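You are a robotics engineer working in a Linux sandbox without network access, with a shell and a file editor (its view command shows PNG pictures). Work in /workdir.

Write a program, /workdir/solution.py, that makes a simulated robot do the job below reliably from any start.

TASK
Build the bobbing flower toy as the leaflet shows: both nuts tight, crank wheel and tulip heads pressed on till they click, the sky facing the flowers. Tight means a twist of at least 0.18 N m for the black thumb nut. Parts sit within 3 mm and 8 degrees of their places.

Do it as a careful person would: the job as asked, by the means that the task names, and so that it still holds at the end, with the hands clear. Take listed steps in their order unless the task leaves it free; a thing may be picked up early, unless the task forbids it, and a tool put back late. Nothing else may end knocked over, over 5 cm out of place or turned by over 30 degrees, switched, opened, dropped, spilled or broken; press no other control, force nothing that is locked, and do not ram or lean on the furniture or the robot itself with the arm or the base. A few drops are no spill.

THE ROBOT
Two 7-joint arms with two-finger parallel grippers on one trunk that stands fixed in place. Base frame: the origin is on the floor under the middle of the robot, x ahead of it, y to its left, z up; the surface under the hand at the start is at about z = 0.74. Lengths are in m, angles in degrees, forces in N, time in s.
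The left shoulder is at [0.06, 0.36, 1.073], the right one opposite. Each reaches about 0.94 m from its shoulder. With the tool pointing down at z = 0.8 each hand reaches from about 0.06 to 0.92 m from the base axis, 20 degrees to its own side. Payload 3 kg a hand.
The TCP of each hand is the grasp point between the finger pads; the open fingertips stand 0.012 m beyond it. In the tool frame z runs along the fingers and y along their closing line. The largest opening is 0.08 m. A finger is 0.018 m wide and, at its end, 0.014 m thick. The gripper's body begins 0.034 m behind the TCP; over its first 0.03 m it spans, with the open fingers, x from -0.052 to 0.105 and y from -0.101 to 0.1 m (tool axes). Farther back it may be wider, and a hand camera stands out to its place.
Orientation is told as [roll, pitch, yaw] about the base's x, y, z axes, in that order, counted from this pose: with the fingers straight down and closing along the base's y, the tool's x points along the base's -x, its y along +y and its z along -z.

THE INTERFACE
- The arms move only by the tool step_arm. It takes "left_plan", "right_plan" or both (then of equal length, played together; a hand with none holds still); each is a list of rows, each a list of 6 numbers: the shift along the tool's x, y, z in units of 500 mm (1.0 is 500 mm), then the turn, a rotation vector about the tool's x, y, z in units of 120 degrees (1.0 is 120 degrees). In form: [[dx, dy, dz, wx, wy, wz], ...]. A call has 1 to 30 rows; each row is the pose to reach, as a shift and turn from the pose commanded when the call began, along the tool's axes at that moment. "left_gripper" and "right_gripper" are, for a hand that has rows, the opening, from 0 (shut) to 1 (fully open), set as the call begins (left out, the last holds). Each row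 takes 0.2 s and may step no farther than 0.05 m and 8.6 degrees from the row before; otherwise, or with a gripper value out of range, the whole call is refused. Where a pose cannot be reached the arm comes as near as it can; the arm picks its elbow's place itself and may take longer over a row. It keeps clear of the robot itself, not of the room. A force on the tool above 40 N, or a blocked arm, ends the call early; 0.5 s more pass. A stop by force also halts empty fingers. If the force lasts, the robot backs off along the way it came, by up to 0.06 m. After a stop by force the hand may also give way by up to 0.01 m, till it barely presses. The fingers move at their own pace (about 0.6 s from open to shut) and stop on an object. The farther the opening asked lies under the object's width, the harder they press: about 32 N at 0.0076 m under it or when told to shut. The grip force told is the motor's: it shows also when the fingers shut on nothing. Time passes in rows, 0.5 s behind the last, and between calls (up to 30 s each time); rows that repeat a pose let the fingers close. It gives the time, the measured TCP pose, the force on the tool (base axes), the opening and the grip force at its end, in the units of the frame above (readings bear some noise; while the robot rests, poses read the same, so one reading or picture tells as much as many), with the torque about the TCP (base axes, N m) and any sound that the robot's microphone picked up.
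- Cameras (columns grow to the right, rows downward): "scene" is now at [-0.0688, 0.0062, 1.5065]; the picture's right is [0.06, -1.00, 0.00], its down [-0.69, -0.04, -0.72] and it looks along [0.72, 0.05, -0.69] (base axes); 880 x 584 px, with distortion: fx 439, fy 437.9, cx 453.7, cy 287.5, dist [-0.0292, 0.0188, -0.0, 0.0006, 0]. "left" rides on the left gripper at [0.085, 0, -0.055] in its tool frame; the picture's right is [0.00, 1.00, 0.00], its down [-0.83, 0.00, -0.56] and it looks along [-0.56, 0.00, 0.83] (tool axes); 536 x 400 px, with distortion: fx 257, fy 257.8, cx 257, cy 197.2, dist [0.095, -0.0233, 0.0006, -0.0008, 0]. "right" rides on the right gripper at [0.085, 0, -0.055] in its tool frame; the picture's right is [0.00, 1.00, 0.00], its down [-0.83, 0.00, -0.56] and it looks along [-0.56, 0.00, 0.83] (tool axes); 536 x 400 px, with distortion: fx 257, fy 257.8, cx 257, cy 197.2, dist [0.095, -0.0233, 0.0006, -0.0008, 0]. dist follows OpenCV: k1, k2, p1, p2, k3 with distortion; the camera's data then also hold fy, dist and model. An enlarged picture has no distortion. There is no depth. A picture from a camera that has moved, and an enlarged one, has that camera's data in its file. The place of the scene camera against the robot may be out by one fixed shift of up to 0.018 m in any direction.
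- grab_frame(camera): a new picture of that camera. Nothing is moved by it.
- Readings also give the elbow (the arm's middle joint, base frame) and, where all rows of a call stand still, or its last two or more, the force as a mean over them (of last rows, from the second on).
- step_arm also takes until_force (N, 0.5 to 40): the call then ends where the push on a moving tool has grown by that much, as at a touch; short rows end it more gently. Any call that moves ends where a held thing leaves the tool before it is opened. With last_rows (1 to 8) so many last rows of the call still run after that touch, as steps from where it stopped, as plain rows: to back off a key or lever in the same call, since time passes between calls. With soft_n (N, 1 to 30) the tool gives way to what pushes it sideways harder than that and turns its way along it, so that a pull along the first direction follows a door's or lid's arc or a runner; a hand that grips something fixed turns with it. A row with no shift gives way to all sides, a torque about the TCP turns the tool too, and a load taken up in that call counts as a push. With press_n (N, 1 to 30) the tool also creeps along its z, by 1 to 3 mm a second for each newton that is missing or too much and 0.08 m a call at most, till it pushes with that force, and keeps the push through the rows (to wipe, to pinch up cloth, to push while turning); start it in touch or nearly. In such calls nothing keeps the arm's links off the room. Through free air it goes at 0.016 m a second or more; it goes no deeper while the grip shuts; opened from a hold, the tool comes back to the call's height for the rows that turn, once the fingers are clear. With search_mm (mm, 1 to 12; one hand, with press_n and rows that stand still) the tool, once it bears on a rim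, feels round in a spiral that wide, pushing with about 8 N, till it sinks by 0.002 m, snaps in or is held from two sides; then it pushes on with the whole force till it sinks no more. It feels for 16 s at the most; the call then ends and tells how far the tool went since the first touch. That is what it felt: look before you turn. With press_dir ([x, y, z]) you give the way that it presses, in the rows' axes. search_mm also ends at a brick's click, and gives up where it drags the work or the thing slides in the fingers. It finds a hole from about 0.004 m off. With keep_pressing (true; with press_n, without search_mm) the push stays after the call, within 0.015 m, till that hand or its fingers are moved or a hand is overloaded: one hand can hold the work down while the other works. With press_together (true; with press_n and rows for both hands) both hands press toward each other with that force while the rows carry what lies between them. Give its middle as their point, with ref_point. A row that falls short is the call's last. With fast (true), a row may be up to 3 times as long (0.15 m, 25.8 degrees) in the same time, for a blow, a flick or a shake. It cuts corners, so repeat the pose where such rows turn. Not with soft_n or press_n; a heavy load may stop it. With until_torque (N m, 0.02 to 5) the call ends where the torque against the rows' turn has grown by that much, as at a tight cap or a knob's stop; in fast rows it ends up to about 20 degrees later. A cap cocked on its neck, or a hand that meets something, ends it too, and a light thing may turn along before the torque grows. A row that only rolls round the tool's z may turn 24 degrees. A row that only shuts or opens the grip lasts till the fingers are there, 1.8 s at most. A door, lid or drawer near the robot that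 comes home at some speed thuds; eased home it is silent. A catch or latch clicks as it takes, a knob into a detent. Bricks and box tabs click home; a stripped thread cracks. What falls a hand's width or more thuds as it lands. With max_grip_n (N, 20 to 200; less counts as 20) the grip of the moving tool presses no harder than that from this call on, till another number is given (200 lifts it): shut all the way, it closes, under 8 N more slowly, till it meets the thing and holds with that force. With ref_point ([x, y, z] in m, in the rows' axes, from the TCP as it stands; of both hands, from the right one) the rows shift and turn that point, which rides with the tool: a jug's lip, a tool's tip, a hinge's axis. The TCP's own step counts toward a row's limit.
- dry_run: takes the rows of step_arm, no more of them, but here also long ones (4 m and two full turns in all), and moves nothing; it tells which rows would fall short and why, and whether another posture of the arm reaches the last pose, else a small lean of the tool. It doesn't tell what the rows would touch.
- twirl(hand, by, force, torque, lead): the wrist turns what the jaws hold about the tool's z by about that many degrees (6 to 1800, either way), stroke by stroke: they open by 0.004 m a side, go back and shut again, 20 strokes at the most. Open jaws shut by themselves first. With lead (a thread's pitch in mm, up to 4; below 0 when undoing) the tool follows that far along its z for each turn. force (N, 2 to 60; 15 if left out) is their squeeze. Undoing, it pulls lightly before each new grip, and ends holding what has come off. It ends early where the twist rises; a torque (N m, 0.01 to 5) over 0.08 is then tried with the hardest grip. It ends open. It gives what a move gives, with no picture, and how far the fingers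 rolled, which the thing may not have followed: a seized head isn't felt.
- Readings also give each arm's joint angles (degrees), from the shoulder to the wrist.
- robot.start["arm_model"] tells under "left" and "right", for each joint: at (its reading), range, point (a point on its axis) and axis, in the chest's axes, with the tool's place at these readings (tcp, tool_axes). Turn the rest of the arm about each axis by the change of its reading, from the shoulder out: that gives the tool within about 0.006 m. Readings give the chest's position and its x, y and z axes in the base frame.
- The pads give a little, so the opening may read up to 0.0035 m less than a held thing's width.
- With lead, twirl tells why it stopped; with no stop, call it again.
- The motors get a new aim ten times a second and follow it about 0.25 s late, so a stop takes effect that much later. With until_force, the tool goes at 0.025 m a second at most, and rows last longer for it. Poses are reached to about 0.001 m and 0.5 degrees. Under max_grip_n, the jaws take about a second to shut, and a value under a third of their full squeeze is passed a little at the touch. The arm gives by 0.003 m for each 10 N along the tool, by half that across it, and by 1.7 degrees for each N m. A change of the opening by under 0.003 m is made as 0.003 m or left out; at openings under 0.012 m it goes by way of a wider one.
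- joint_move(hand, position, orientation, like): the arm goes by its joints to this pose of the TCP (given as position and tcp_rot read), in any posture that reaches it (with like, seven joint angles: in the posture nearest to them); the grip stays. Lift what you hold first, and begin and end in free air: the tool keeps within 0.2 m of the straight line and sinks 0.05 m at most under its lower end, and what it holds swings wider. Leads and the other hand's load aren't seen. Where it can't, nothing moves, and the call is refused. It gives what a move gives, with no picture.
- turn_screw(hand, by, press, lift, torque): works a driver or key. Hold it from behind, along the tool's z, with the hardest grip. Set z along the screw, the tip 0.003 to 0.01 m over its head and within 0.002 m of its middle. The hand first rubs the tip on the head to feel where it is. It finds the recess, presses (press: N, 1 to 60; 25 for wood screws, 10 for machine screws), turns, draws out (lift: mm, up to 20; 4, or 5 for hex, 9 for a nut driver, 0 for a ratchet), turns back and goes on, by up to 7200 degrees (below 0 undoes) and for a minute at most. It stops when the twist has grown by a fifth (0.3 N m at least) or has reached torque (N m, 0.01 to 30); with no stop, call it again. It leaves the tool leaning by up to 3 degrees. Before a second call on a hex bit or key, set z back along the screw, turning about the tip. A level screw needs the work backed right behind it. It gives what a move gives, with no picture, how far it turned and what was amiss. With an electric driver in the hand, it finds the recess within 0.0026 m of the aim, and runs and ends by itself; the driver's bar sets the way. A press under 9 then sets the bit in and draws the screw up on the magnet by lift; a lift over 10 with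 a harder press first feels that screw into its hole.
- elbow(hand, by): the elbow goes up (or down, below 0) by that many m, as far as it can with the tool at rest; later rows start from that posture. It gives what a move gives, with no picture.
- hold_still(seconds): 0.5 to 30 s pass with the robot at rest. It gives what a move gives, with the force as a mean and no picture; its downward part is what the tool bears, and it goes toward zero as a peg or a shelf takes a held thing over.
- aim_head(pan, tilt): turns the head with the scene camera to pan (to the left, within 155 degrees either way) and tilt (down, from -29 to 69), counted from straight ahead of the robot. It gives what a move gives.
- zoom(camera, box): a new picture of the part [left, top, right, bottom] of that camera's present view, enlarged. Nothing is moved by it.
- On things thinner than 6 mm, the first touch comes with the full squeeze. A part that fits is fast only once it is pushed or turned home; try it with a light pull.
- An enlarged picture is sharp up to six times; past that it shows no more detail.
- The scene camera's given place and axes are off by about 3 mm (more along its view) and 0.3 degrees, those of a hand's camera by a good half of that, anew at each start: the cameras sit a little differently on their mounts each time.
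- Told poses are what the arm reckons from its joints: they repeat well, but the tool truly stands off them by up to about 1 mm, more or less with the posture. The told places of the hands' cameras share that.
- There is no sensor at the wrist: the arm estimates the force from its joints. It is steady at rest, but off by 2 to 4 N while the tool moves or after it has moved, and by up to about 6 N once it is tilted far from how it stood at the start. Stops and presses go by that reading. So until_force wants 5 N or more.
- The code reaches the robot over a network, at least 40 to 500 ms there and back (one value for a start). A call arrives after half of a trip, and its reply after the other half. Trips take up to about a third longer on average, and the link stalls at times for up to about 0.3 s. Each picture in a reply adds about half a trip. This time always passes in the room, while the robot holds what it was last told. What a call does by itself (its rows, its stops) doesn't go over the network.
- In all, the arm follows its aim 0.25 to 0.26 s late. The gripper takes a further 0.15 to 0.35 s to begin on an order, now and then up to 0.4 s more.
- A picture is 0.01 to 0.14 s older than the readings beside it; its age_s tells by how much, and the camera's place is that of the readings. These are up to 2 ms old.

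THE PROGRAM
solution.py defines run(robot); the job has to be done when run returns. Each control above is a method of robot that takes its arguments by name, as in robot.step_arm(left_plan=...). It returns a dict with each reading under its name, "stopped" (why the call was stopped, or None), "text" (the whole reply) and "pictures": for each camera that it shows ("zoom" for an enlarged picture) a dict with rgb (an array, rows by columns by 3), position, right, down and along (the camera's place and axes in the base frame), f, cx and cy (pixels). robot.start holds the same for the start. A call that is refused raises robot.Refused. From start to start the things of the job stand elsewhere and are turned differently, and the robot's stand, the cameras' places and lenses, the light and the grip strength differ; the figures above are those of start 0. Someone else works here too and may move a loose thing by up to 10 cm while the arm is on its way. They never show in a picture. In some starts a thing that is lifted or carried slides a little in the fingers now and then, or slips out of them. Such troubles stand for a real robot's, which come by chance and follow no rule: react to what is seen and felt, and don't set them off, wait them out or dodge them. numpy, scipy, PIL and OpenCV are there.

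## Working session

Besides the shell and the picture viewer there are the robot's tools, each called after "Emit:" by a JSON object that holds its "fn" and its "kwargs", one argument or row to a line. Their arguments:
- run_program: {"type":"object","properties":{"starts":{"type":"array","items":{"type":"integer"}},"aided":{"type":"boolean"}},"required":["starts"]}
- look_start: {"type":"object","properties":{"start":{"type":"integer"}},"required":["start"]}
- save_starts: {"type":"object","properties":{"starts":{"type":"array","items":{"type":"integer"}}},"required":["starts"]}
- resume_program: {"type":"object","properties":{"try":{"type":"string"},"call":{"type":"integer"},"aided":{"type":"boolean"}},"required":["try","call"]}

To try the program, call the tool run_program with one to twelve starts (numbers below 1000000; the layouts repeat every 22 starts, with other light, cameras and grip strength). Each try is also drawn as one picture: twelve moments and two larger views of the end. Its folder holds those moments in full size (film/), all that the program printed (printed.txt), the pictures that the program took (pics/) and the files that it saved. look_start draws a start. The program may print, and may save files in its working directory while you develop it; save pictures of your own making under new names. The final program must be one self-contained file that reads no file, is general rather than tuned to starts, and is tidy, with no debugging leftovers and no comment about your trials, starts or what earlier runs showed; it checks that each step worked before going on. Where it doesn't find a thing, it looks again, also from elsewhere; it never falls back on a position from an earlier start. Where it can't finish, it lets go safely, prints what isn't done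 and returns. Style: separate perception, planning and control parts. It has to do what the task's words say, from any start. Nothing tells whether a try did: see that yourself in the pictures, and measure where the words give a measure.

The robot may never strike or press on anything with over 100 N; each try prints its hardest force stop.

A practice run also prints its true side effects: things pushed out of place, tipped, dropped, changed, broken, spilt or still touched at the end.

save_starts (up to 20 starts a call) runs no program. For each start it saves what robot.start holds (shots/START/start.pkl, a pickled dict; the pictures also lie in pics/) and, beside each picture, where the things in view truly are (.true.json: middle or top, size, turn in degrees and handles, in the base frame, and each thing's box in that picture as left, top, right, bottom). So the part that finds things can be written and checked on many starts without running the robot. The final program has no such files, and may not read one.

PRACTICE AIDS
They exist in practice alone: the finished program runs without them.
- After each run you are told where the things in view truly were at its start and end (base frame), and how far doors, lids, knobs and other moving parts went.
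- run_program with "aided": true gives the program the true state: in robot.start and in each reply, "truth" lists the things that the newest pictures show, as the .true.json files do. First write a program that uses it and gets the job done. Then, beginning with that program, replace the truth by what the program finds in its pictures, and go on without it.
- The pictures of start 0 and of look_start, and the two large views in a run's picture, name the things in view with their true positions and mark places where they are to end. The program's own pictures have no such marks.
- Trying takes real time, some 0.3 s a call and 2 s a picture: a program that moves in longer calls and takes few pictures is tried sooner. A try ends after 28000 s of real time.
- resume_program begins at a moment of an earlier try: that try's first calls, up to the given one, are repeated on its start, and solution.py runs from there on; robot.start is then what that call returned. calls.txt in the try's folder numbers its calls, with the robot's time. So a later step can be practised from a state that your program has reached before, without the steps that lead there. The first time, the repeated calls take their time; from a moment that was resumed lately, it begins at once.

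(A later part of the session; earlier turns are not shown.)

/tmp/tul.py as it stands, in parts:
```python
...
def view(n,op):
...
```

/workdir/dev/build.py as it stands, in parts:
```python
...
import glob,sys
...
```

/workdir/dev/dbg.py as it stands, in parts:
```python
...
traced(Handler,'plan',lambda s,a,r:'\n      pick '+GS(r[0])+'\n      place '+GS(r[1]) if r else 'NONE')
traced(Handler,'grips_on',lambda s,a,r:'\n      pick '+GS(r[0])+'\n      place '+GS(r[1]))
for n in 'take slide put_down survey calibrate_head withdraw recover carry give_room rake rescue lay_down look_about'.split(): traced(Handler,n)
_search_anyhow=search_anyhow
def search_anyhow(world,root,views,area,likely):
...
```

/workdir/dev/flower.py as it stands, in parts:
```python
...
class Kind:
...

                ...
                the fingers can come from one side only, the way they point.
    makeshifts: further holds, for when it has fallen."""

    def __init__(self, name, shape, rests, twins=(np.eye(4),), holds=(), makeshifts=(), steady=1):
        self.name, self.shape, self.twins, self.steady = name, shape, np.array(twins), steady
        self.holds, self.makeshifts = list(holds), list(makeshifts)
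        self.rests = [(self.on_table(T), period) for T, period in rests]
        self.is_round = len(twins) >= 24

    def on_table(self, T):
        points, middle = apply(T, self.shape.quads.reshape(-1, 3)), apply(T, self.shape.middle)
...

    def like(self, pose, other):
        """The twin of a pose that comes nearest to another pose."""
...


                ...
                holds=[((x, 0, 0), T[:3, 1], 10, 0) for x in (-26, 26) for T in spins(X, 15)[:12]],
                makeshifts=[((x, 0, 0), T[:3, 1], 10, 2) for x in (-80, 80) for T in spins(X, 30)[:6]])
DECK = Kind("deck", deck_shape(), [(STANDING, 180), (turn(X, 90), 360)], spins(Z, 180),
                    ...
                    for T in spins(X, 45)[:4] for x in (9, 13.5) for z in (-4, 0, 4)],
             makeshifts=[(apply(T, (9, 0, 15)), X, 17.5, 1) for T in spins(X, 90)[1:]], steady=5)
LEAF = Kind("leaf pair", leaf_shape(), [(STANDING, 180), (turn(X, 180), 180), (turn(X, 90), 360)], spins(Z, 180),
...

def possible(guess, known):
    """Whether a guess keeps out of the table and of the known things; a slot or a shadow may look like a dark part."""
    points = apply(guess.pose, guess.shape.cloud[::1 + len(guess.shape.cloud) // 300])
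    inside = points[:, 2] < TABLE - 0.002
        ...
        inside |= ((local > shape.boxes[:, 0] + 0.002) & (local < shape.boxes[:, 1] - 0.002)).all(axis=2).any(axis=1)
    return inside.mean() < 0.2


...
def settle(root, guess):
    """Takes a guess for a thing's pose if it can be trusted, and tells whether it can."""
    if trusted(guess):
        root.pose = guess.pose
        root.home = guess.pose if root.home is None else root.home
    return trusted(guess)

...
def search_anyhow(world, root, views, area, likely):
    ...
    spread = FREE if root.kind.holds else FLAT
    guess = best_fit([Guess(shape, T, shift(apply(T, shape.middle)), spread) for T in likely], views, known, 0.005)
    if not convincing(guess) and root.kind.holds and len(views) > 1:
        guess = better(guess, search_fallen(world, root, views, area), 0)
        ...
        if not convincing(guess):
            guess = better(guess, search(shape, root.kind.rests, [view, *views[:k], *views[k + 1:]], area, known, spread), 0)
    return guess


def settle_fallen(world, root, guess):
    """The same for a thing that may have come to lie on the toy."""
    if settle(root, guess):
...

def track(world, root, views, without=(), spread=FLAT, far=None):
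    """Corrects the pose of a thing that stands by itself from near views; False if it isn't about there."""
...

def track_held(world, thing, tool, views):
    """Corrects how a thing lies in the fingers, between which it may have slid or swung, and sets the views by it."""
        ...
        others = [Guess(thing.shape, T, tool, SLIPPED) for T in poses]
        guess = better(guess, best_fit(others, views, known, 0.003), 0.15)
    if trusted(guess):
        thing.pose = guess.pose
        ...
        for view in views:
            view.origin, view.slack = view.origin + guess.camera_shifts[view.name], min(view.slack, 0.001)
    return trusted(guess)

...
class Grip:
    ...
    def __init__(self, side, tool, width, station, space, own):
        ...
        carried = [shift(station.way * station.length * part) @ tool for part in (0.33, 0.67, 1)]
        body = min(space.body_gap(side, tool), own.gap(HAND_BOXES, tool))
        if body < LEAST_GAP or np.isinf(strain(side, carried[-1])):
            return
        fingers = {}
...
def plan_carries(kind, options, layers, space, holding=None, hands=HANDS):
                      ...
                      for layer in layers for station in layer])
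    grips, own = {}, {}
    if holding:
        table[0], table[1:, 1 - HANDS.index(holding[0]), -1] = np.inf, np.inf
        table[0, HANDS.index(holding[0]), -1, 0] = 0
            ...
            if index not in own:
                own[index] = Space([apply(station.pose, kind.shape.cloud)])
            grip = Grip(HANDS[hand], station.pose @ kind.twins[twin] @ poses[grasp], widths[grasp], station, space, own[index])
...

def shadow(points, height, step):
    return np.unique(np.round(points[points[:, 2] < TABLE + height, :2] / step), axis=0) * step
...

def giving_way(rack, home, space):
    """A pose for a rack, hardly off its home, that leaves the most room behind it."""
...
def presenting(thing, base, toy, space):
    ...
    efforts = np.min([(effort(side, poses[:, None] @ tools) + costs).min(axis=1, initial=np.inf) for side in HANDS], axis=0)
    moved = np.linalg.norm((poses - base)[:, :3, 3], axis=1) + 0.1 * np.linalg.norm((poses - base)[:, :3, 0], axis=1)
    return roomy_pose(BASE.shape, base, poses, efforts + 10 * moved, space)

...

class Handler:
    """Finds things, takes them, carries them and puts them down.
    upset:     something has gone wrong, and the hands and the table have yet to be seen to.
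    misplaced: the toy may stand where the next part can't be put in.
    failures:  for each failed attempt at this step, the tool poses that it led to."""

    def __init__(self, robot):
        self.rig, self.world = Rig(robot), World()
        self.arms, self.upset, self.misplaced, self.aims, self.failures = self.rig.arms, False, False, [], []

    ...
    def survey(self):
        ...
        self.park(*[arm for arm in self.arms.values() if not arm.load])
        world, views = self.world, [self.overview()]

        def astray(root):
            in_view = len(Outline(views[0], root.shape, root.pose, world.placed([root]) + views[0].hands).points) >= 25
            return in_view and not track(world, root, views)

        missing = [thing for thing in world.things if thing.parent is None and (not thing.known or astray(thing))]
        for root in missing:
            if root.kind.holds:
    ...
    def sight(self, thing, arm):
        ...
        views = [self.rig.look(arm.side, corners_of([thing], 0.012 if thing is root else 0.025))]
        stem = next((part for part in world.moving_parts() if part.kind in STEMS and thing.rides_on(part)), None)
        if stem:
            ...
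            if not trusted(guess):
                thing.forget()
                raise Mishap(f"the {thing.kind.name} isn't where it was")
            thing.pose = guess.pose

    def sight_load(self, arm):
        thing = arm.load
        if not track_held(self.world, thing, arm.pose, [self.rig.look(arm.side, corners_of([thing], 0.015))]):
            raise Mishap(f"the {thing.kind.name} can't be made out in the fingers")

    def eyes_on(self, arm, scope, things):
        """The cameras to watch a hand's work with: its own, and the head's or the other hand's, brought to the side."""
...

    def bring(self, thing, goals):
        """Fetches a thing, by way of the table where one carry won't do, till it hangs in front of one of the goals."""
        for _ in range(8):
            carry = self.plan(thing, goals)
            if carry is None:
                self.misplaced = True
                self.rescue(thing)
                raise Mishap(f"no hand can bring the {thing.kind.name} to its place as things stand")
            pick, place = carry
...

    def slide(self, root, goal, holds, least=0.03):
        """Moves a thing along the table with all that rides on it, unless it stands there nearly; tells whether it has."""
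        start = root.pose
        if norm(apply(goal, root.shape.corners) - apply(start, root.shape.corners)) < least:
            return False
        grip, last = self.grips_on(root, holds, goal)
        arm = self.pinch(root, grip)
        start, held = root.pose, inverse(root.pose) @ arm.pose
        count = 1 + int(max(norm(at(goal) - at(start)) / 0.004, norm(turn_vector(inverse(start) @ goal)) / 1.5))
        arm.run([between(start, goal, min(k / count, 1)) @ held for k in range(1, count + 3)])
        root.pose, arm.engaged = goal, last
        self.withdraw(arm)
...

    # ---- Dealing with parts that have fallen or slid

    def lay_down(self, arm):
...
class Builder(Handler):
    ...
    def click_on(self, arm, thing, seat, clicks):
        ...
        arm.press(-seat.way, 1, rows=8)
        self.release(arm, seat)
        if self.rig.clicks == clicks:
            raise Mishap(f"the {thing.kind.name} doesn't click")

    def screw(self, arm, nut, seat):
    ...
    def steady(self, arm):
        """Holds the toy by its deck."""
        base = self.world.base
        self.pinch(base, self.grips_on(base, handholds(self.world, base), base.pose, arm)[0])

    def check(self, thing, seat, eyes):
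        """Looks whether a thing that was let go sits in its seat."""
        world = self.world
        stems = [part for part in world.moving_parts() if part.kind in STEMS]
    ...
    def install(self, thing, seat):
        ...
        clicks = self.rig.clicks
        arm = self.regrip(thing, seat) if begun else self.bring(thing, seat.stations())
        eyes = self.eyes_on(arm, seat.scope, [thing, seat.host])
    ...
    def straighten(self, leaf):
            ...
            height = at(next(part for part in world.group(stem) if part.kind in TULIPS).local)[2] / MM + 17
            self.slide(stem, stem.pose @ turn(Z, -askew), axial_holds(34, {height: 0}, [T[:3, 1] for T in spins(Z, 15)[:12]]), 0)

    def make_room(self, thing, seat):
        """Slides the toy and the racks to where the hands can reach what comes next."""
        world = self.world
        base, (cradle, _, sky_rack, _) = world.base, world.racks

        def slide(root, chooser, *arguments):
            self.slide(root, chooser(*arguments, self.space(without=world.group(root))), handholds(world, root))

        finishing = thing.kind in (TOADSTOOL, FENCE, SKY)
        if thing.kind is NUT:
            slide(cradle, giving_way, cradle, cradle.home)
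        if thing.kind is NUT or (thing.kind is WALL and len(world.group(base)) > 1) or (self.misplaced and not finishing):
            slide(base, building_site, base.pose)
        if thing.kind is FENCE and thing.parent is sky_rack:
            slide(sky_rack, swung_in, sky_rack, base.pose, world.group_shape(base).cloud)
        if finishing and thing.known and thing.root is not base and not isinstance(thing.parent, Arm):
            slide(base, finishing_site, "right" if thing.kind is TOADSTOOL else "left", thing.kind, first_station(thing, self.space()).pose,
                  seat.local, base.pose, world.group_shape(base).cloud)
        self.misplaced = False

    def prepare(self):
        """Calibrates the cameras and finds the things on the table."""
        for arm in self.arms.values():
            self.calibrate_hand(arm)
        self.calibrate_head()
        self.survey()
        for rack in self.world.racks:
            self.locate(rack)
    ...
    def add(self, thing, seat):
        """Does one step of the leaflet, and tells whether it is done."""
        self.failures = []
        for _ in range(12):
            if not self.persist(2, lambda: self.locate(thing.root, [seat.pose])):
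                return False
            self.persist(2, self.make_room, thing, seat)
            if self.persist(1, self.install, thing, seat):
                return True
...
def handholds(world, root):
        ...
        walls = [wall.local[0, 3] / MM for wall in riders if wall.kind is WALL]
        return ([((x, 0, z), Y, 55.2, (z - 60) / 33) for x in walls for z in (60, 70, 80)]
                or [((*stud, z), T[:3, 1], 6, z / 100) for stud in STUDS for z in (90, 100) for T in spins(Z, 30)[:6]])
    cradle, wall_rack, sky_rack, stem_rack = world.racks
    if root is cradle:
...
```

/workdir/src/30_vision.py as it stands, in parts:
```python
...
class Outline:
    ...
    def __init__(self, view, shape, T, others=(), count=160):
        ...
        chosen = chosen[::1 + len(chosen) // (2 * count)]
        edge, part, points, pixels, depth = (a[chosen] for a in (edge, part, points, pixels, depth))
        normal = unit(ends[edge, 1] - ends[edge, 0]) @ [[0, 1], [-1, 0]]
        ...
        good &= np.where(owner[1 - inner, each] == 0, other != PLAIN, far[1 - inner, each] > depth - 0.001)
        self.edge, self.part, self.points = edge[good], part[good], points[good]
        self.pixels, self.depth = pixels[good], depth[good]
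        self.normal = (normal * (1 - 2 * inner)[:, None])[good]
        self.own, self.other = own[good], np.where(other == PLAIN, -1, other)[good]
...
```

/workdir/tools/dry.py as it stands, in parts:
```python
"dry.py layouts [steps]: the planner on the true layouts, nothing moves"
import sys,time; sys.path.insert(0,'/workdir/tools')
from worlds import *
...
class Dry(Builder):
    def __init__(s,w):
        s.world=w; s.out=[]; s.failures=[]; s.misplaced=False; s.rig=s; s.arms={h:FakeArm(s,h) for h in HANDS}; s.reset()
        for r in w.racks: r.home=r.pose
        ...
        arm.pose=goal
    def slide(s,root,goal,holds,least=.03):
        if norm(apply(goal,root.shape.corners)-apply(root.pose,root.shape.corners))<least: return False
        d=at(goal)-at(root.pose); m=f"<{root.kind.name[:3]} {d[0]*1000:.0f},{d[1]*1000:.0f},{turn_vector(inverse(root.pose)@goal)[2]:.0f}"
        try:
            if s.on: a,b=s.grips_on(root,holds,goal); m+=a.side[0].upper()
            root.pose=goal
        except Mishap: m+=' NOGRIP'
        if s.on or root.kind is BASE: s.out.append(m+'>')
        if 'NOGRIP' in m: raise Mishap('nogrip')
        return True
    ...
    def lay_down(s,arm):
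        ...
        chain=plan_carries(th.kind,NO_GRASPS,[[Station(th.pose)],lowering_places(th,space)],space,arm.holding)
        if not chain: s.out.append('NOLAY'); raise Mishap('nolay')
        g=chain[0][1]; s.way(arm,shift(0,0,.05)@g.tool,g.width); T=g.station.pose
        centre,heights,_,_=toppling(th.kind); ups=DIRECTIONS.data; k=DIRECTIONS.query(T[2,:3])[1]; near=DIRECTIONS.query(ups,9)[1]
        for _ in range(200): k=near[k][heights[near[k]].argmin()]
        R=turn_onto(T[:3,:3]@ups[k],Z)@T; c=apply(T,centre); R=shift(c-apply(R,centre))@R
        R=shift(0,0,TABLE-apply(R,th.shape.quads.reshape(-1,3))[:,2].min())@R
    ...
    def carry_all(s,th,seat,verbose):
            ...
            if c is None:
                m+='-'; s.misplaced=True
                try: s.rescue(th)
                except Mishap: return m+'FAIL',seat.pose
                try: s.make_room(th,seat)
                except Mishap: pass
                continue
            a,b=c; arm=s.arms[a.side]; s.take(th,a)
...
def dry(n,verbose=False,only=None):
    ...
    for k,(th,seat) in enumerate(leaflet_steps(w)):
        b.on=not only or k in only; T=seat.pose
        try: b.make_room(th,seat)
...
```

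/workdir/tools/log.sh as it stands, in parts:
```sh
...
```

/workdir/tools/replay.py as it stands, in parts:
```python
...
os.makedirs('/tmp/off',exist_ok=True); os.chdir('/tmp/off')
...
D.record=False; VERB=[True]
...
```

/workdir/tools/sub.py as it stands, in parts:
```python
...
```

```bash
cd /workdir; python - <<'EOF'
import sys; sys.path.insert(0,'/workdir/tools')
from sub import *
sub('30',("""        self.edge, self.part, self.points = edge[good], part[good], points[good]
        self.pixels, self.depth = pixels[good], depth[good]
""","""        self.points, self.pixels, self.depth = points[good], pixels[good], depth[good]
"""),("edge, part, points, pixels, depth = (a[chosen] for a in (edge, part, points, pixels, depth))","edge, points, pixels, depth = (a[chosen] for a in (edge, points, pixels, depth))"))
sub('25',("""    makeshifts: further holds, for when it has fallen.\"\"\"

    def __init__(self, name, shape, rests, twins=(np.eye(4),), holds=(), makeshifts=(), steady=1):
""","""    makeshifts: further holds, for when it has fallen.
    lookalikes: the motions that bring it nearly onto itself; unless given, half turns about its axes.\"\"\"

    def __init__(self, name, shape, rests, twins=(np.eye(4),), holds=(), makeshifts=(), steady=1, lookalikes=None):
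"""),("""        self.is_round = len(twins) >= 24
""","""        self.is_round = len(twins) >= 24
        self.lookalikes = lookalikes or [turn_about(shape.middle, turn(axis, 180)) for axis in (X, Y, Z)]
"""),("""    def like(self, pose, other):""","""    def levelled(self, pose):
        \"\"\"The pose in which the part rests on the table that comes nearest to another pose.\"\"\"
        up = max((T[2, :3] for rest, _ in self.rests for T in rest @ self.twins), key=lambda up: up @ pose[2, :3])
        return shift(apply(pose, self.shape.middle) * (1, 1, 0)) @ self.on_table(turn_onto(pose[:3, :3] @ up, Z) @ pose)

    def like(self, pose, other):"""),
("""for x in (-80, 80) for T in spins(X, 30)[:6]])""","""for x in (-80, 80) for T in spins(X, 30)[:6]],
                lookalikes=[HALF_TURN])"""),
("""for T in spins(X, 90)[1:]], steady=5)""","""for T in spins(X, 90)[1:]], steady=5,
             lookalikes=[flip @ T for flip in (STANDING, at_mm(17.5, 0, 0) @ HALF_TURN) for T in spins(X, 45)])"""))
sub('35',("""def possible(guess, known):
    \"\"\"Whether a guess keeps out of the table and of the known things; a slot or a shadow may look like a dark part.\"\"\"
""","""def possible(guess, known, overlap=0.2):
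    \"\"\"Whether a guess keeps out of the table and of the known things; a slot or a shadow may look like a dark part.\"\"\"
"""),("return inside.mean() < 0.2","return inside.mean() < overlap"),
("""    guess = best_fit([Guess(shape, T, shift(apply(T, shape.middle)), spread) for T in likely], views, known, 0.005)
    if not convincing(guess) and root""","""
    def best_near(poses, spread):
        return best_fit([Guess(shape, T, shift(apply(T, shape.middle)), spread) for T in poses], views, known, 0.005, possible)

    guess = best_near(likely, spread)
    if not convincing(guess) and root"""),
("""area, known, spread), 0)
    return guess
""","""area, known, spread), 0)
    if trusted(guess) and root.kind.holds:
        guess = better(guess, best_near([guess.pose @ T for T in root.kind.lookalikes], FREE), 0)
        guess = better(guess, best_near([root.kind.levelled(guess.pose)], FLAT), -0.03)
    return guess
"""),
("""def track(world, root, views,""","""def in_sight(world, thing, view):
    return len(Outline(view, thing.shape, thing.pose, world.placed([thing]) + view.hands).points) >= 25


def track(world, root, views,"""),
("""        guess = better(guess, best_fit(others, views, known, 0.003), 0.15)
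""","""        guess = better(guess, best_fit(others, views, known, 0.003, lambda other, _: possible(other, [(HAND, tool)], 0.01)), 0.15)
"""))
sub('50',("""        body = min(space.body_gap(side, tool), own.gap(HAND_BOXES, tool))
        if body < LEAST_GAP or np.isinf(strain(side, carried[-1])):
""","""        body = min(space.body_gap(side, tool), own.gap(HAND_BOXES, tool))
        if min(body, space.gap(finger_boxes(width), tool)) < LEAST_GAP or np.isinf(strain(side, carried[-1])):
"""),
("""    grips, own = {}, {}
    if holding:
""","""    grips, own, cloud = {}, {}, kind.shape.cloud
    if holding:
        near_hand = abs(apply(inverse(holding[1]), cloud)[:, None] - HAND_BOXES.mean(axis=1)) < np.ptp(HAND_BOXES, axis=1) / 2 + 0.008
        cloud = cloud[~near_hand.all(axis=2).any(axis=1)]
"""),("Space([apply(station.pose, kind.shape.cloud)])","Space([apply(station.pose, cloud)])"),
("""def giving_way(""","""def other_sites(base, space):
    \"\"\"Free poses to which the toy can slide, well apart from each other, those most likely to be handy first.\"\"\"
    middle = shift(0.73, 0.03, TABLE) @ turn(Z, -90)
    poses = nudged(middle, (-0.06, 0.06), (-0.16, 0.16), 12, 2)
    costs, site = 30 * apartness(poses, middle), base
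    for _ in range(16):
        costs[apartness(poses, site) < 0.04] = np.inf
        site = roomy_pose(BASE.shape, base, poses, costs, space)
        if site is base:
            return
        yield site


def giving_way("""),
("""def shadow(points,""","""def apartness(poses, T):
    \"\"\"About how far the ends of the toy move between a pose and each of these.\"\"\"
    return np.linalg.norm((poses - T)[:, :3, 3], axis=1) + 0.12 * np.linalg.norm((poses - T)[:, :3, 0], axis=1)


def shadow(points,"""),
("""    moved = np.linalg.norm((poses - base)[:, :3, 3], axis=1) + 0.1 * np.linalg.norm((poses - base)[:, :3, 0], axis=1)
    return roomy_pose(BASE.shape, base, poses, efforts + 10 * moved, space)""","""    return roomy_pose(BASE.shape, base, poses, efforts + 10 * apartness(poses, base), space)"""))
sub('70',("""    misplaced: the toy may stand where the next part can't be put in.
""","""    stuck:     at this step, there has been no way for the part before.
"""),("self.arms, self.upset, self.misplaced, self.aims","self.arms, self.upset, self.stuck, self.aims"),
("""        def astray(root):
            in_view = len(Outline(views[0], root.shape, root.pose, world.placed([root]) + views[0].hands).points) >= 25
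            return in_view and not track(world, root, views)

        missing = [thing for thing in world.things if thing.parent is None and (not thing.known or astray(thing))]
""","""        missing = [root for root in world.things if root.parent is None
                   and (not root.known or (in_sight(world, root, views[0]) and not track(world, root, views)))]
"""),("""        world, views = self.world, [self.overview()]

""","""        world, views = self.world, [self.overview()]
"""),
("""        stem = next((part for part""","""        if arm.engaged and not in_sight(world, thing, views[0]):
            return
        stem = next((part for part"""),
("""        thing = arm.load
        if not track_held(self.world, thing, arm.pose, [self.rig.look(arm.side, corners_of([thing], 0.015))]):
            raise Mishap(f"the {thing.kind.name} can't be made out in the fingers")
""","""        \"\"\"Looks how a load lies in the fingers; with the head too, unless it plainly lies as it was taken.\"\"\"
        world, thing = self.world, arm.load
        views = [self.rig.look(arm.side, corners_of([thing], 0.015))]
        if not convincing(refit(world, thing, views, HELD, arm.pose)):
            views.append(self.rig.look("scene", corners_of([thing], 0.04), 0.0025))
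        track_held_somehow(world, thing, arm.pose, views)
"""))
EOF
```

```text
(no output)
```

```bash
cd /workdir; python - <<'EOF'
import sys; sys.path.insert(0,'/workdir/tools')
from sub import *
sub('70',("""with the head too, unless it plainly lies as it was taken.\"\"\"
        world, thing = self.world, arm.load
        views = [self.rig.look(arm.side, corners_of([thing], 0.015))]
        if not convincing(refit(world, thing, views, HELD, arm.pose)):
            views.append(self.rig.look("scene", corners_of([thing], 0.04), 0.0025))
        track_held_somehow(world, thing, arm.pose, views)
""","""with the head too, if the hand's own camera leaves a doubt.\"\"\"
        world, thing = self.world, arm.load
        views = [self.rig.look(arm.side, corners_of([thing], 0.015))]
        if not track_held(world, thing, arm.pose, views, convincing):
            track_held(world, thing, arm.pose, views + [self.rig.look("scene", corners_of([thing], 0.04), 0.0025)])
"""),
("""    def bring(self, thing, goals):
        \"\"\"Fetches a thing, by way of the table where one carry won't do, till it hangs in front of one of the goals.\"\"\"
        for _ in range(8):
            carry = self.plan(thing, goals)
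            if carry is None:
                self.misplaced = True
                self.rescue(thing)
                raise""","""    def bring(self, thing, seat):
        \"\"\"Fetches a thing, by way of the table where one carry won't do, till it hangs in front of its seat.\"\"\"
        goals = seat.stations()
        for _ in range(8):
            carry = self.plan(thing, goals)
            if carry is None:
                self.unblock(thing, seat)
                raise"""),
("self.bring(thing, seat.stations())","self.bring(thing, seat)"),
("""        \"\"\"How a hand can hold a thing that stands by itself, where it is and at a goal.\"\"\"""","""        \"\"\"How a hand can hold a thing that stands by itself, where it is and at a goal; or None.\"\"\""""),
("""        if not chain:
            raise Mishap(f"no hand can get hold of the {root.kind.name}")
        return chain[0]

    def slide""","""        return chain[0] if chain else None

    def slide"""),
("""        grip, last = self.grips_on(root, holds, goal)
        arm = self.pinch(root, grip)
""","""        grips = self.grips_on(root, holds, goal)
        if not grips:
            raise Mishap(f"no hand can get hold of the {root.kind.name}")
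        arm = self.pinch(root, grips[0])
"""),("root.pose, arm.engaged = goal, last","root.pose, arm.engaged = goal, grips[1]"),
("""    # ---- Dealing with parts that have fallen or slid
""","""    def shunt(self, test):
        \"\"\"Slides the toy to another site, at which a plan passes the test; tells whether there is one.\"\"\"
        world, base = self.world, self.world.base
        start, holds = base.pose, handholds(world, base)
        for site in other_sites(start, self.space(without=world.group(base))):
            base.pose = site
            passed = test()
            base.pose = start
            if passed and self.grips_on(base, holds, site):
                return self.slide(base, site, holds, 0)
        return False

    # ---- Dealing with parts that have fallen or slid
"""),
("""            thing.forget()


class Seat""","""            thing.forget()

    def unblock(self, thing, seat):
        \"\"\"Moves the toy or the part, as there is no way for the part to its seat.\"\"\"
        toy_first, self.stuck = self.stuck or thing.parent in self.world.racks, True
        if not (toy_first and self.shunt(lambda: self.plan(thing, seat.stations()))):
            self.rescue(thing)


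class Seat"""),
("""        base = self.world.base
        self.pinch(base, self.grips_on(base, handholds(self.world, base), base.pose, arm)[0])
""","""        base = self.world.base
        grips = self.grips_on(base, handholds(self.world, base), base.pose, arm)
        if not grips:
            raise Mishap("the toy can't be steadied")
        self.pinch(base, grips[0])
"""),
("""        self.release(arm, seat)
        if self.rig.clicks == clicks:
""","""        self.release(arm, seat)
        thing.pose = seat.nearest(thing)
        if self.rig.clicks == clicks:
"""))
between('70','    def make_room(','    def prepare(','''    def make_room(self, thing, seat):
        """Slides the toy and the racks to where the hands can reach what comes next."""
        world = self.world
        base, (cradle, _, sky_rack, _) = world.base, world.racks
        toy = world.group_shape(base).cloud

        def goal(root, chooser, *arguments):
            return chooser(*arguments, self.space(without=world.group(root)))

        def slide(root, *choice):
            self.slide(root, goal(root, *choice), handholds(world, root))

        def rack_swings():
            swung = goal(sky_rack, swung_in, sky_rack, base.pose, toy)
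            return nearly_at(sky_rack, swung) or self.grips_on(sky_rack, handholds(world, sky_rack), swung)

        if thing.kind is NUT:
            slide(cradle, giving_way, cradle, cradle.home)
        if thing.kind is NUT or (thing.kind is WALL and len(world.group(base)) > 1):
            slide(base, building_site, base.pose)
        if thing.kind is FENCE and thing.parent is sky_rack and (rack_swings() or self.shunt(rack_swings)):
            slide(sky_rack, swung_in, sky_rack, base.pose, toy)
        if thing.kind in (TOADSTOOL, FENCE, SKY) and thing.parent in world.racks:
            slide(base, finishing_site, "right" if thing.kind is TOADSTOOL else "left", thing.kind,
                  first_station(thing, self.space()).pose, seat.local, base.pose, toy)

''')
sub('70',("""        self.failures = []
        for _ in range(12):
            if not self.persist(2, lambda: self.locate(thing.root, [seat.pose])):
                return False
            self.persist(2, self.make_room, thing, seat)
""","""        self.failures, self.stuck = [], False
        self.persist(4, self.make_room, thing, seat)
        for _ in range(12):
            if not self.persist(2, lambda: self.locate(thing.root, [seat.pose])):
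                return False
"""),
("""    def slide(self, root, goal, holds, least=0.03):""","""    def slide(self, root, goal, holds, anyhow=False):"""),
("""        start = root.pose
        if norm(apply(goal, root.shape.corners) - apply(start, root.shape.corners)) < least:
            return False
""","""        if nearly_at(root, goal) and not anyhow:
            return False
"""),("return self.slide(base, site, holds, 0)","return self.slide(base, site, holds)"),
("[T[:3, 1] for T in spins(Z, 15)[:12]]), 0)","[T[:3, 1] for T in spins(Z, 15)[:12]]), True)"),
("""class Handler:""","""def nearly_at(thing, pose):
    return norm(apply(pose, thing.shape.corners) - apply(thing.pose, thing.shape.corners)) < 0.03


class Handler:"""))
sub('35',("def track_held(world, thing, tool, views):","def track_held(world, thing, tool, views, good_enough=trusted):"),
("""    if trusted(guess):
        thing.pose = guess.pose
        thing.settled""","""    if good_enough(guess):
        thing.pose = guess.pose
        thing.settled"""),
("""min(view.slack, 0.001)
    return trusted(guess)""","""min(view.slack, 0.001)
    return good_enough(guess)"""))
sub('80',("""        return ([((x, 0, z), Y, 55.2, (z - 60) / 33) for x in walls for z in (60, 70, 80)]
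                or [((*stud, z), T[:3, 1], 6, z / 100) for stud in STUDS for z in (90, 100) for T in spins(Z, 30)[:6]])
""","""        return ([((x, 0, z), Y, 55.2, (z - 60) / 33) for x in walls for z in (60, 70, 80)]
                + [((*stud, z), T[:3, 1], 6, 3 + z / 100) for stud in STUDS for z in (90, 100) for T in spins(Z, 30)[:6]])
"""))
import re
s=open('/workdir/tools/dry.py').read()
s=s.replace("s.misplaced=False","s.stuck=False").replace("def slide(s,root,goal,holds,least=.03):\n        if norm(apply(goal,root.shape.corners)-apply(root.pose,root.shape.corners))<least: return False","def slide(s,root,goal,holds,anyhow=False):\n        if nearly_at(root,goal): return False")
s=s.replace("""            if s.on: a,b=s.grips_on(root,holds,goal); m+=a.side[0].upper()
""","""            if s.on:
                g=s.grips_on(root,holds,goal)
                if not g: raise Mishap('x')
                m+=g[0].side[0].upper()
""").replace("""m+='-'; s.misplaced=True
                try: s.rescue(th)
                except Mishap: return m+'FAIL',seat.pose
                try: s.make_room(th,seat)
                except Mishap: pass
""","""m+='-'
                try: s.unblock(th,seat)
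                except Mishap: return m+'FAIL',seat.pose
""").replace("b.on=not only or k in only;","b.on=not only or k in only; b.stuck=False;")
open('/workdir/tools/dry.py','w').write(s)
s=open('/workdir/dev/dbg.py').read()
s=s.replace("""traced(Handler,'grips_on',lambda s,a,r:'\\n      pick '+GS(r[0])+'\\n      place '+GS(r[1]))""","""traced(Handler,'grips_on',lambda s,a,r:'\\n      pick '+GS(r[0])+'\\n      place '+GS(r[1]) if r else 'NONE')""").replace("lay_down look_about'","lay_down look_about shunt'")
open('/workdir/dev/dbg.py','w').write(s)
EOF
python dev/build.py >/dev/null; cat > /tmp/t2.py <<'EOF'
exec(open('/workdir/tools/dry.py').read().split("if __name__")[0])
import pickle
def load(run,cp):
    S=pickle.load(open(f'/workdir/runs/{run}/cp_{cp}.pkl','rb')); w=World()
    for t,(T,p,more) in zip(w.things,S['things']):
        t.local=T; t.parent=None if p is None else w.things[p]; vars(t).update(more)
    return w
for run,cp,ks in (('050_start17','i16',(16,17,18)),('050_start10','i13',(17,18))):
    w=load(run,cp); homes=[r.home for r in w.racks]; b=Dry(w); b.on=True
    for r,h in zip(w.racks,homes): r.home=h
    S=list(leaflet_steps(w))
    for k in ks:
        th,seat=S[k]; b.stuck=False; t=time.time()
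        try: b.make_room(th,seat)
        except Mishap as e: print(e)
        m,T=b.carry_all(th,seat,False); b.out.append(th.kind.name+':'+m+f' {time.time()-t:.0f}s'); th.attach(seat.host,T)
    print(' '.join(b.out),flush=True)
EOF
export OMP_NUM_THREADS=1; python /tmp/t2.py & python tools/replay.py 050_start15 58 58 2>&1 | cut -c1-150 | tail -32 | grep -E "s0.[5-9]|=>|Err"; wait
```

```text
ValueError: max() iterable argument is empty
<bas -14,42,-1R>  toadstool:-R(3) 12s <sky -42,10,23L>  fence:L(4) 6s <bas -5,30,0L>  sky:L[-37 0.677 0.679] 5s
<bas -1,-66,0R> <sky -42,-8,23L> <bas -5,-120,-12R>  fence:L(3) 6s <bas 0,20,12R>  sky:Lv5[-13 0.701 0.694] 4s
```

```bash
cd /workdir; export OMP_NUM_THREADS=1; python tools/replay.py 050_start15 58 58 2>&1 | cut -c1-150 | tail -12; grep -n "sight_load\|\[59\]\|\[58\]" runs/050_start15/log.txt | head -3;  W=130 tools/log.sh 050_start15 56 59 | grep -v -E "s0.[0-3]" | head -20
```

```text
Traceback (most recent call last):
  File "/workdir/tools/replay.py", line 41, in <module>
    show(range(lo,hi+6),*(map(eval,sys.argv[4:6])))
    ~~~~^^^^^^^^^^^^^^^^^^^^^^^^^^^^^^^^^^^^^^^^^^^
  File "/workdir/tools/replay.py", line 36, in show
    mont([Image.open(f'/tmp/off/ov/{n:04d}.jpg').convert('RGB') for n in ns if os.path.exists(f'/tmp/off/ov/{n:04d}.jpg')],'/workdir/pics/a.png',cols,
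    ~~~~^^^^^^^^^^^^^^^^^^^^^^^^^^^^^^^^^^^^^^^^^^^^^^^^^^^^^^^^^^^^^^^^^^^^^^^^^^^^^^^^^^^^^^^^^^^^^^^^^^^^^^^^^^^^^^^^^^^^^^^^^^^^^^^^^^^^^^^^^^^^^^
  File "/workdir/tools/mont.py", line 8, in mont
    w=max(i.size[0] for i in ims);h=max(i.size[1] for i in ims)
ValueError: max() iterable argument is empty
[56] left 1 {left_gripper: 0.0} [632.5 346.4 808.7] yaw 18 lean 28>-163 F [0.1 0.9 0.2] o 11.7 
[57] left 6 {} [632.6 347. 842.8] yaw 18 lean 28>-163 F [-1.3 -1.6 -0.4] o 11.7 
[57] carry
[58] left 22 {} [608.2 97.5 863.1] yaw -94 lean 7>-56 F [ 0.6 -0.4 0.2] o 11.7 (J, [35, 25, -10, 119, 15, 30, -80]) 
[59] left 25 {} [ 739.6 -109.4 862.9] yaw 172 lean 30>-8 F [ 0.5 0.9 -0.6] o 11.7 (J, [39, 55, -5, 74, -23, 27, -132]) 
```

```bash
cd /workdir; export OMP_NUM_THREADS=1; python tools/replay.py 050_start15 59 59 2>&1 | cut -c1-150 | grep -v -E "s0.[0-4]" | head -12; (python tools/dry.py "list(range(0,11))" > /tmp/dry_a.txt 2>&1 & python tools/dry.py "list(range(11,22))" > /tmp/dry_b.txt 2>&1; wait) ; cat /tmp/dry_a.txt /tmp/dry_b.txt | cut -c1-330
```

```text
## 59 sight_load
    fit [60] wall s0.51 n63 d[-0.2 -0.  -0.3  0.4  0.4 -0. ] {}
    fit [60] wall s0.60 n53 d[ 1.1 -0.2  0.3  0.4  5.   0.1] {}
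    fit [60] wall s0.50 n52 d[-2.6  0.4 -4.2 -0.3  4.2 -0.5] {}
    fit [60] wall s0.56 n48 d[-0.7  0.1 -0.6  0.3  1.7 -0.1] {}
    fit [60] wall s0.52 n62 d[-0.8 -0.1 -0.9  0.6  6.5  0. ] {}
    fit [60] wall s0.51 n67 d[-0.3 -0.1  1.5  0.5 -0.5  0.3] {}
    fit [60] wall s0.52 n64 d[  2.3   0.1   2.4  -0.  -13.9  -0.2] {}
    fit [60, 61] wall s0.51 n63 d[-0.2 -0.  -0.3  0.4  0.4 -0. ] {}
    fit [60, 61] wall s0.52 n62 d[-0.8 -0.1 -0.9  0.6  6.5  0. ] {}
    fit [60, 61] wall s0.51 n67 d[-0.3 -0.1  1.5  0.5 -0.5  0.3] {}
    fit [60, 61] wall s0.52 n64 d[  2.3   0.1   2.4  -0.  -13.9  -0.2] {}
Still running in the background as job /tmp/bash_jobs.1000/894df568774a (pid 12371).
```

```bash
cd /workdir; W=420 python tools/story.py 050_start8 | grep -E "FAILED|i1[3-9]"; W=200 tools/log.sh 050_start8 596 632 | grep -E "LAB drop|find_any|rescuing|NONE" | head; W=420 python tools/story.py 050_start20 | grep -E "FAILED" | cut -c1-250;  grep -E "LAB drop .* u|find_any.*stem" runs/050_start20/log.txt | cut -c1-160 | head -24; python tools/ov.py 050_start8 5 0.56 612-628
```

```text
  i13 559 DROP
  FAILED 611 DROP; 628 give_room; 628 rake; 628 NOGET purple tulip; 640 give_room; 640 rake; 640 NOGET purple tulip; 643 give_room; 643 rake; 643 NOGET purple tulip; 644 give_room; 644 rake; 644 NOGET purple tulip; 645 give_room; 645 rake; 645 NOGET purple tulip; 646 give_room; 646 rake; 646 NOGET purple tulip; 647 give_room; 647 rake; 647 NOGET purple tulip; 648 give_room; 648 rake; 648 NOGET purple tulip; 649 give_room; 649
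  i14 661 DROP
  i15 707 DROP
  i17 813 DROP
  i18 894 DROP
[610] LAB drop purple tulip u 0.41 at [ 742. -126. 898.]
[611] !! carry LAB drop
[611] !! install LAB drop
[611] PRINT Trouble: LAB drop.
[628] find_anyhow purple tulip [ 0.85 -0.17] s0.91 [ 918.9 -168.2 754.7] (z-axis, array([ 0.04, -0.05, -1. ])) 6s
[628] -> plan NONE 1.0s
[628] rescuing_grip None 0s
  FAILED 299 DROP; 415 short stem can't be found; 448 short stem GONE; 563 short stem can't be found x2
  FAILED 688 DROP; 705 give_room; 705 rake; 705 NOGET medium stem; 706 give_room; 706 rake; 706 NOGET medium stem; 707 give_room; 707 rake; 707 NOGET medium stem; 708 give_room; 708 rake; 708 NOGET medium stem; 709 give_room; 709 rake; 709 NOGET medi
  FAILED 726 DROP; 736 give_room x2; 763 rake; 763 NOGET long stem; 764 give_room; 764 rake; 764 NOGET long stem; 765 give_room; 765 rake; 765 NOGET long stem; 766 give_room; 766 rake; 766 NOGET long stem; 767 give_room; 767 rake; 767 NOGET long stem
  FAILED 878 NOPLAN fence x12
  FAILED 916 NOPLAN sky x12
[236 676s] LAB drop crank wheel u 0.99 at [559.   1. 815.]
[298 817s] LAB drop short stem u 0.80 at [759. -58. 951.]
[317 877s] find_anyhow short stem [ 0.76 -0.06] s0.15   32s
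[331 932s] find_anyhow short stem [ 0.83 -0.12] s0.21   35s
[344 998s] find_anyhow short stem [ 0.63 -0.12] None   43s
[352 1015s] find_anyhow short stem [0.83 0.12] None   1s
[360 1027s] find_anyhow short stem [0.63 0.12] None   1s
[375 1071s] find_anyhow short stem [ 0.83 -0.36] None   27s
[388 1116s] find_anyhow short stem [ 0.63 -0.36] None   25s
[402 1152s] find_anyhow short stem [0.83 0.36] None   16s
[415 1174s] find_anyhow short stem [0.63 0.36] None   3s
[431 1224s] find_anyhow short stem [ 0.76 -0.06] s0.68 [ 844.1 -190.6  885.9] ('z-axis', array([-0.03, -0.01, -1.  ])) 27s
[445 1271s] find_anyhow short stem [ 0.83 -0.12] s0.21   27s
[465 1338s] find_anyhow short stem [ 0.84 -0.19] None   24s
[480 1385s] find_anyhow short stem [ 0.83 -0.12] s0.23   25s
[494 1427s] find_anyhow short stem [ 0.83 -0.36] None   22s
[507 1470s] find_anyhow short stem [ 0.63 -0.12] None   22s
[520 1512s] find_anyhow short stem [ 0.63 -0.36] None   22s
[528 1533s] find_anyhow short stem [0.83 0.12] None   6s
[536 1548s] find_anyhow short stem [0.63 0.12] None   2s
[550 1587s] find_anyhow short stem [0.83 0.36] None   21s
[563 1609s] find_anyhow short stem [0.63 0.36] None   3s
[578 1655s] find_anyhow short stem [ 0.84 -0.19] None   22s
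[593 1703s] find_anyhow short stem [ 0.83 -0.12] s0.22   27s
/workdir/runs/050_start8 6
```

View /workdir/pics/a.png

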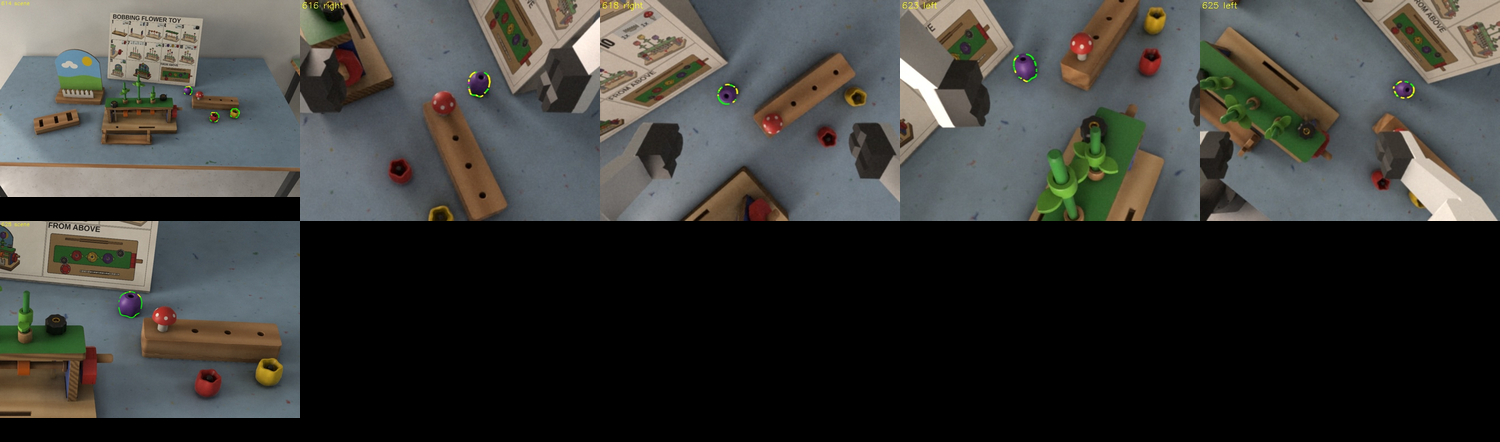

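```bash
cd /workdir; cat /tmp/bash_jobs.1000/894df568774a/rc 2>/dev/null; wc -l /tmp/dry_a.txt /tmp/dry_b.txt; cut -c1-260 /tmp/dry_a.txt | head -60; wc -l src/*.py
```

```text
  10 /tmp/dry_a.txt
  10 /tmp/dry_b.txt
  20 total
0: wal:L <bas -15,-34,-2L> wal:L cam:R dec:L <cra -40,0,-9L> <bas -40,20,-3L> 0.603/0.667 nut:L nut:R cra:LR sho:R med:R lon:R lea:R lea:L lea:R pur:R red:R yel:R <bas 30,10,6R> toa:R <sky -26,0,14L> <bas 0,-60,0R> fen:L(4) <bas -30,10,0R> sky:L[-25 0.670 0.67
1: wal:L <bas 1,-21,-5L> wal:L cam:L dec:R <cra -40,0,-12L> <bas -50,10,-3L> 0.619/0.667 nut:L nut:R cra:LR sho:R med:R lon:R lea:R lea:R lea:R NOWAY pur:R red:R yel:R <bas 0,-20,6R> toa:Rv5 <sky -31,4,17L> <bas 0,-20,-3R> fen:L(4) <bas -5,20,3R> sky:L[-25 0.6
2: wal:L <bas -28,-46,-3L> wal:L cam:R dec:R <cra -40,0,-12L> <bas -45,70,3R> 0.590/0.672 nut:L <bas -5,-10,0L> nut:R cra:LR sho:R med:R lon:R lea:R lea:R lea:R pur:R red:R yel:R <bas 0,-20,0R> toa:R <sky -27,-10,15L> <bas 0,-90,0R> fen:L(3) <bas 0,40,0R> sky:
3: wal:L <bas -28,-17,-21L> wal:L cam:R dec:R <cra -40,0,-3L> <bas -50,30,12R> 0.596/0.663 nut:L nut:R cra:LR sho:R med:R lon:R lea:R lea:R lea:R pur:R red:R yel:R <bas 0,-20,0R> toa:R <sky -34,2,18L> <bas 0,-50,0R> fen:L(4) <bas -5,10,0R> sky:L[-25 0.678 0.67
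4: wal:L <bas -8,-10,-3L> wal:L cam:R dec:R <cra -40,0,-12L> <bas -50,30,3R> 0.610/0.667 nut:L nut:R cra:LR sho:R med:R lon:R lea:R lea:R lea:R pur:R red:R yel:R toa:R <sky -18,-8,10L> <bas -5,-80,0R> fen:L(3) <bas 5,60,3R> sky:L[-25 0.677 0.676]
5: wal:L <bas -24,-24,1L> wal:L cam:L dec:L <cra -40,0,-12L> <bas -50,10,0L> 0.615/0.672 nut:L nut:R cra:LR sho:R med:R lon:R lea:R lea:R lea:R pur:R red:R yel:R toa:R <sky -17,-2,9L> <bas 0,-70,0R> fen:L(4) <bas 0,70,3R> sky:L[-25 0.677 0.675]
6: wal:L <bas -32,-43,-10L> wal:L cam:R dec:L <cra -40,0,-12L> <bas -45,10,-3L> 0.614/0.663 nut:L nut:R cra:LR sho:R med:R lon:R lea:R lea:L lea:R pur:R red:R yel:R <bas 15,40,6R> toa:R <sky -8,-3,4L> <bas -5,-90,0R> fen:L(4) <bas -20,10,0R> sky:L[-25 0.675 0.
7: wal:L <bas -20,-40,2L> wal:L cam:R dec:R <cra -40,0,-9L> <bas -20,0,3R> 0.658/0.693 nut:L <bas -20,20,-9R> nut:R cra:LR sho:R med:R lon:R lea:R lea:L lea:R pur:R red:R yel:R <bas 0,0,12R> toa:R <sky -43,4,22L> <bas 0,-20,0R> fen:L(4) <bas -5,40,3R> sky:L[-2
8: wal:L <bas -41,-32,-19L> wal:L cam:R dec:R <cra -40,0,-6L> <bas -45,30,12R> 0.601/0.668 nut:L nut:R cra:LR sho:R med:R lon:R lea:R lea:R lea:R pur:R red:R yel:R toa:R <sky -37,-4,20L> <bas -10,-100,-6R> fen:L(4) <bas 5,50,6R> sky:L[-25 0.678 0.676]
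9: wal:L <bas -27,-2,-5L> wal:L cam:L dec:L <cra -40,0,-3L> <bas -40,0,0L> 0.619/0.667 nut:L nut:R cra:LR sho:R med:R lon:R lea:R lea:R lea:R pur:R red:R yel:R <bas 0,0,6R> toa:R <bas -5,-110,-6R> fen:L(3) <bas 5,110,6R> sky:L[-25 0.665 0.675]
   111 src/10_geometry.py
   250 src/20_shapes.py
   169 src/25_things.py
   357 src/30_vision.py
   289 src/35_world.py
   740 src/50_planning.py
   163 src/60_control.py
   701 src/70_job.py
    47 src/80_steps.py
  2827 total
```

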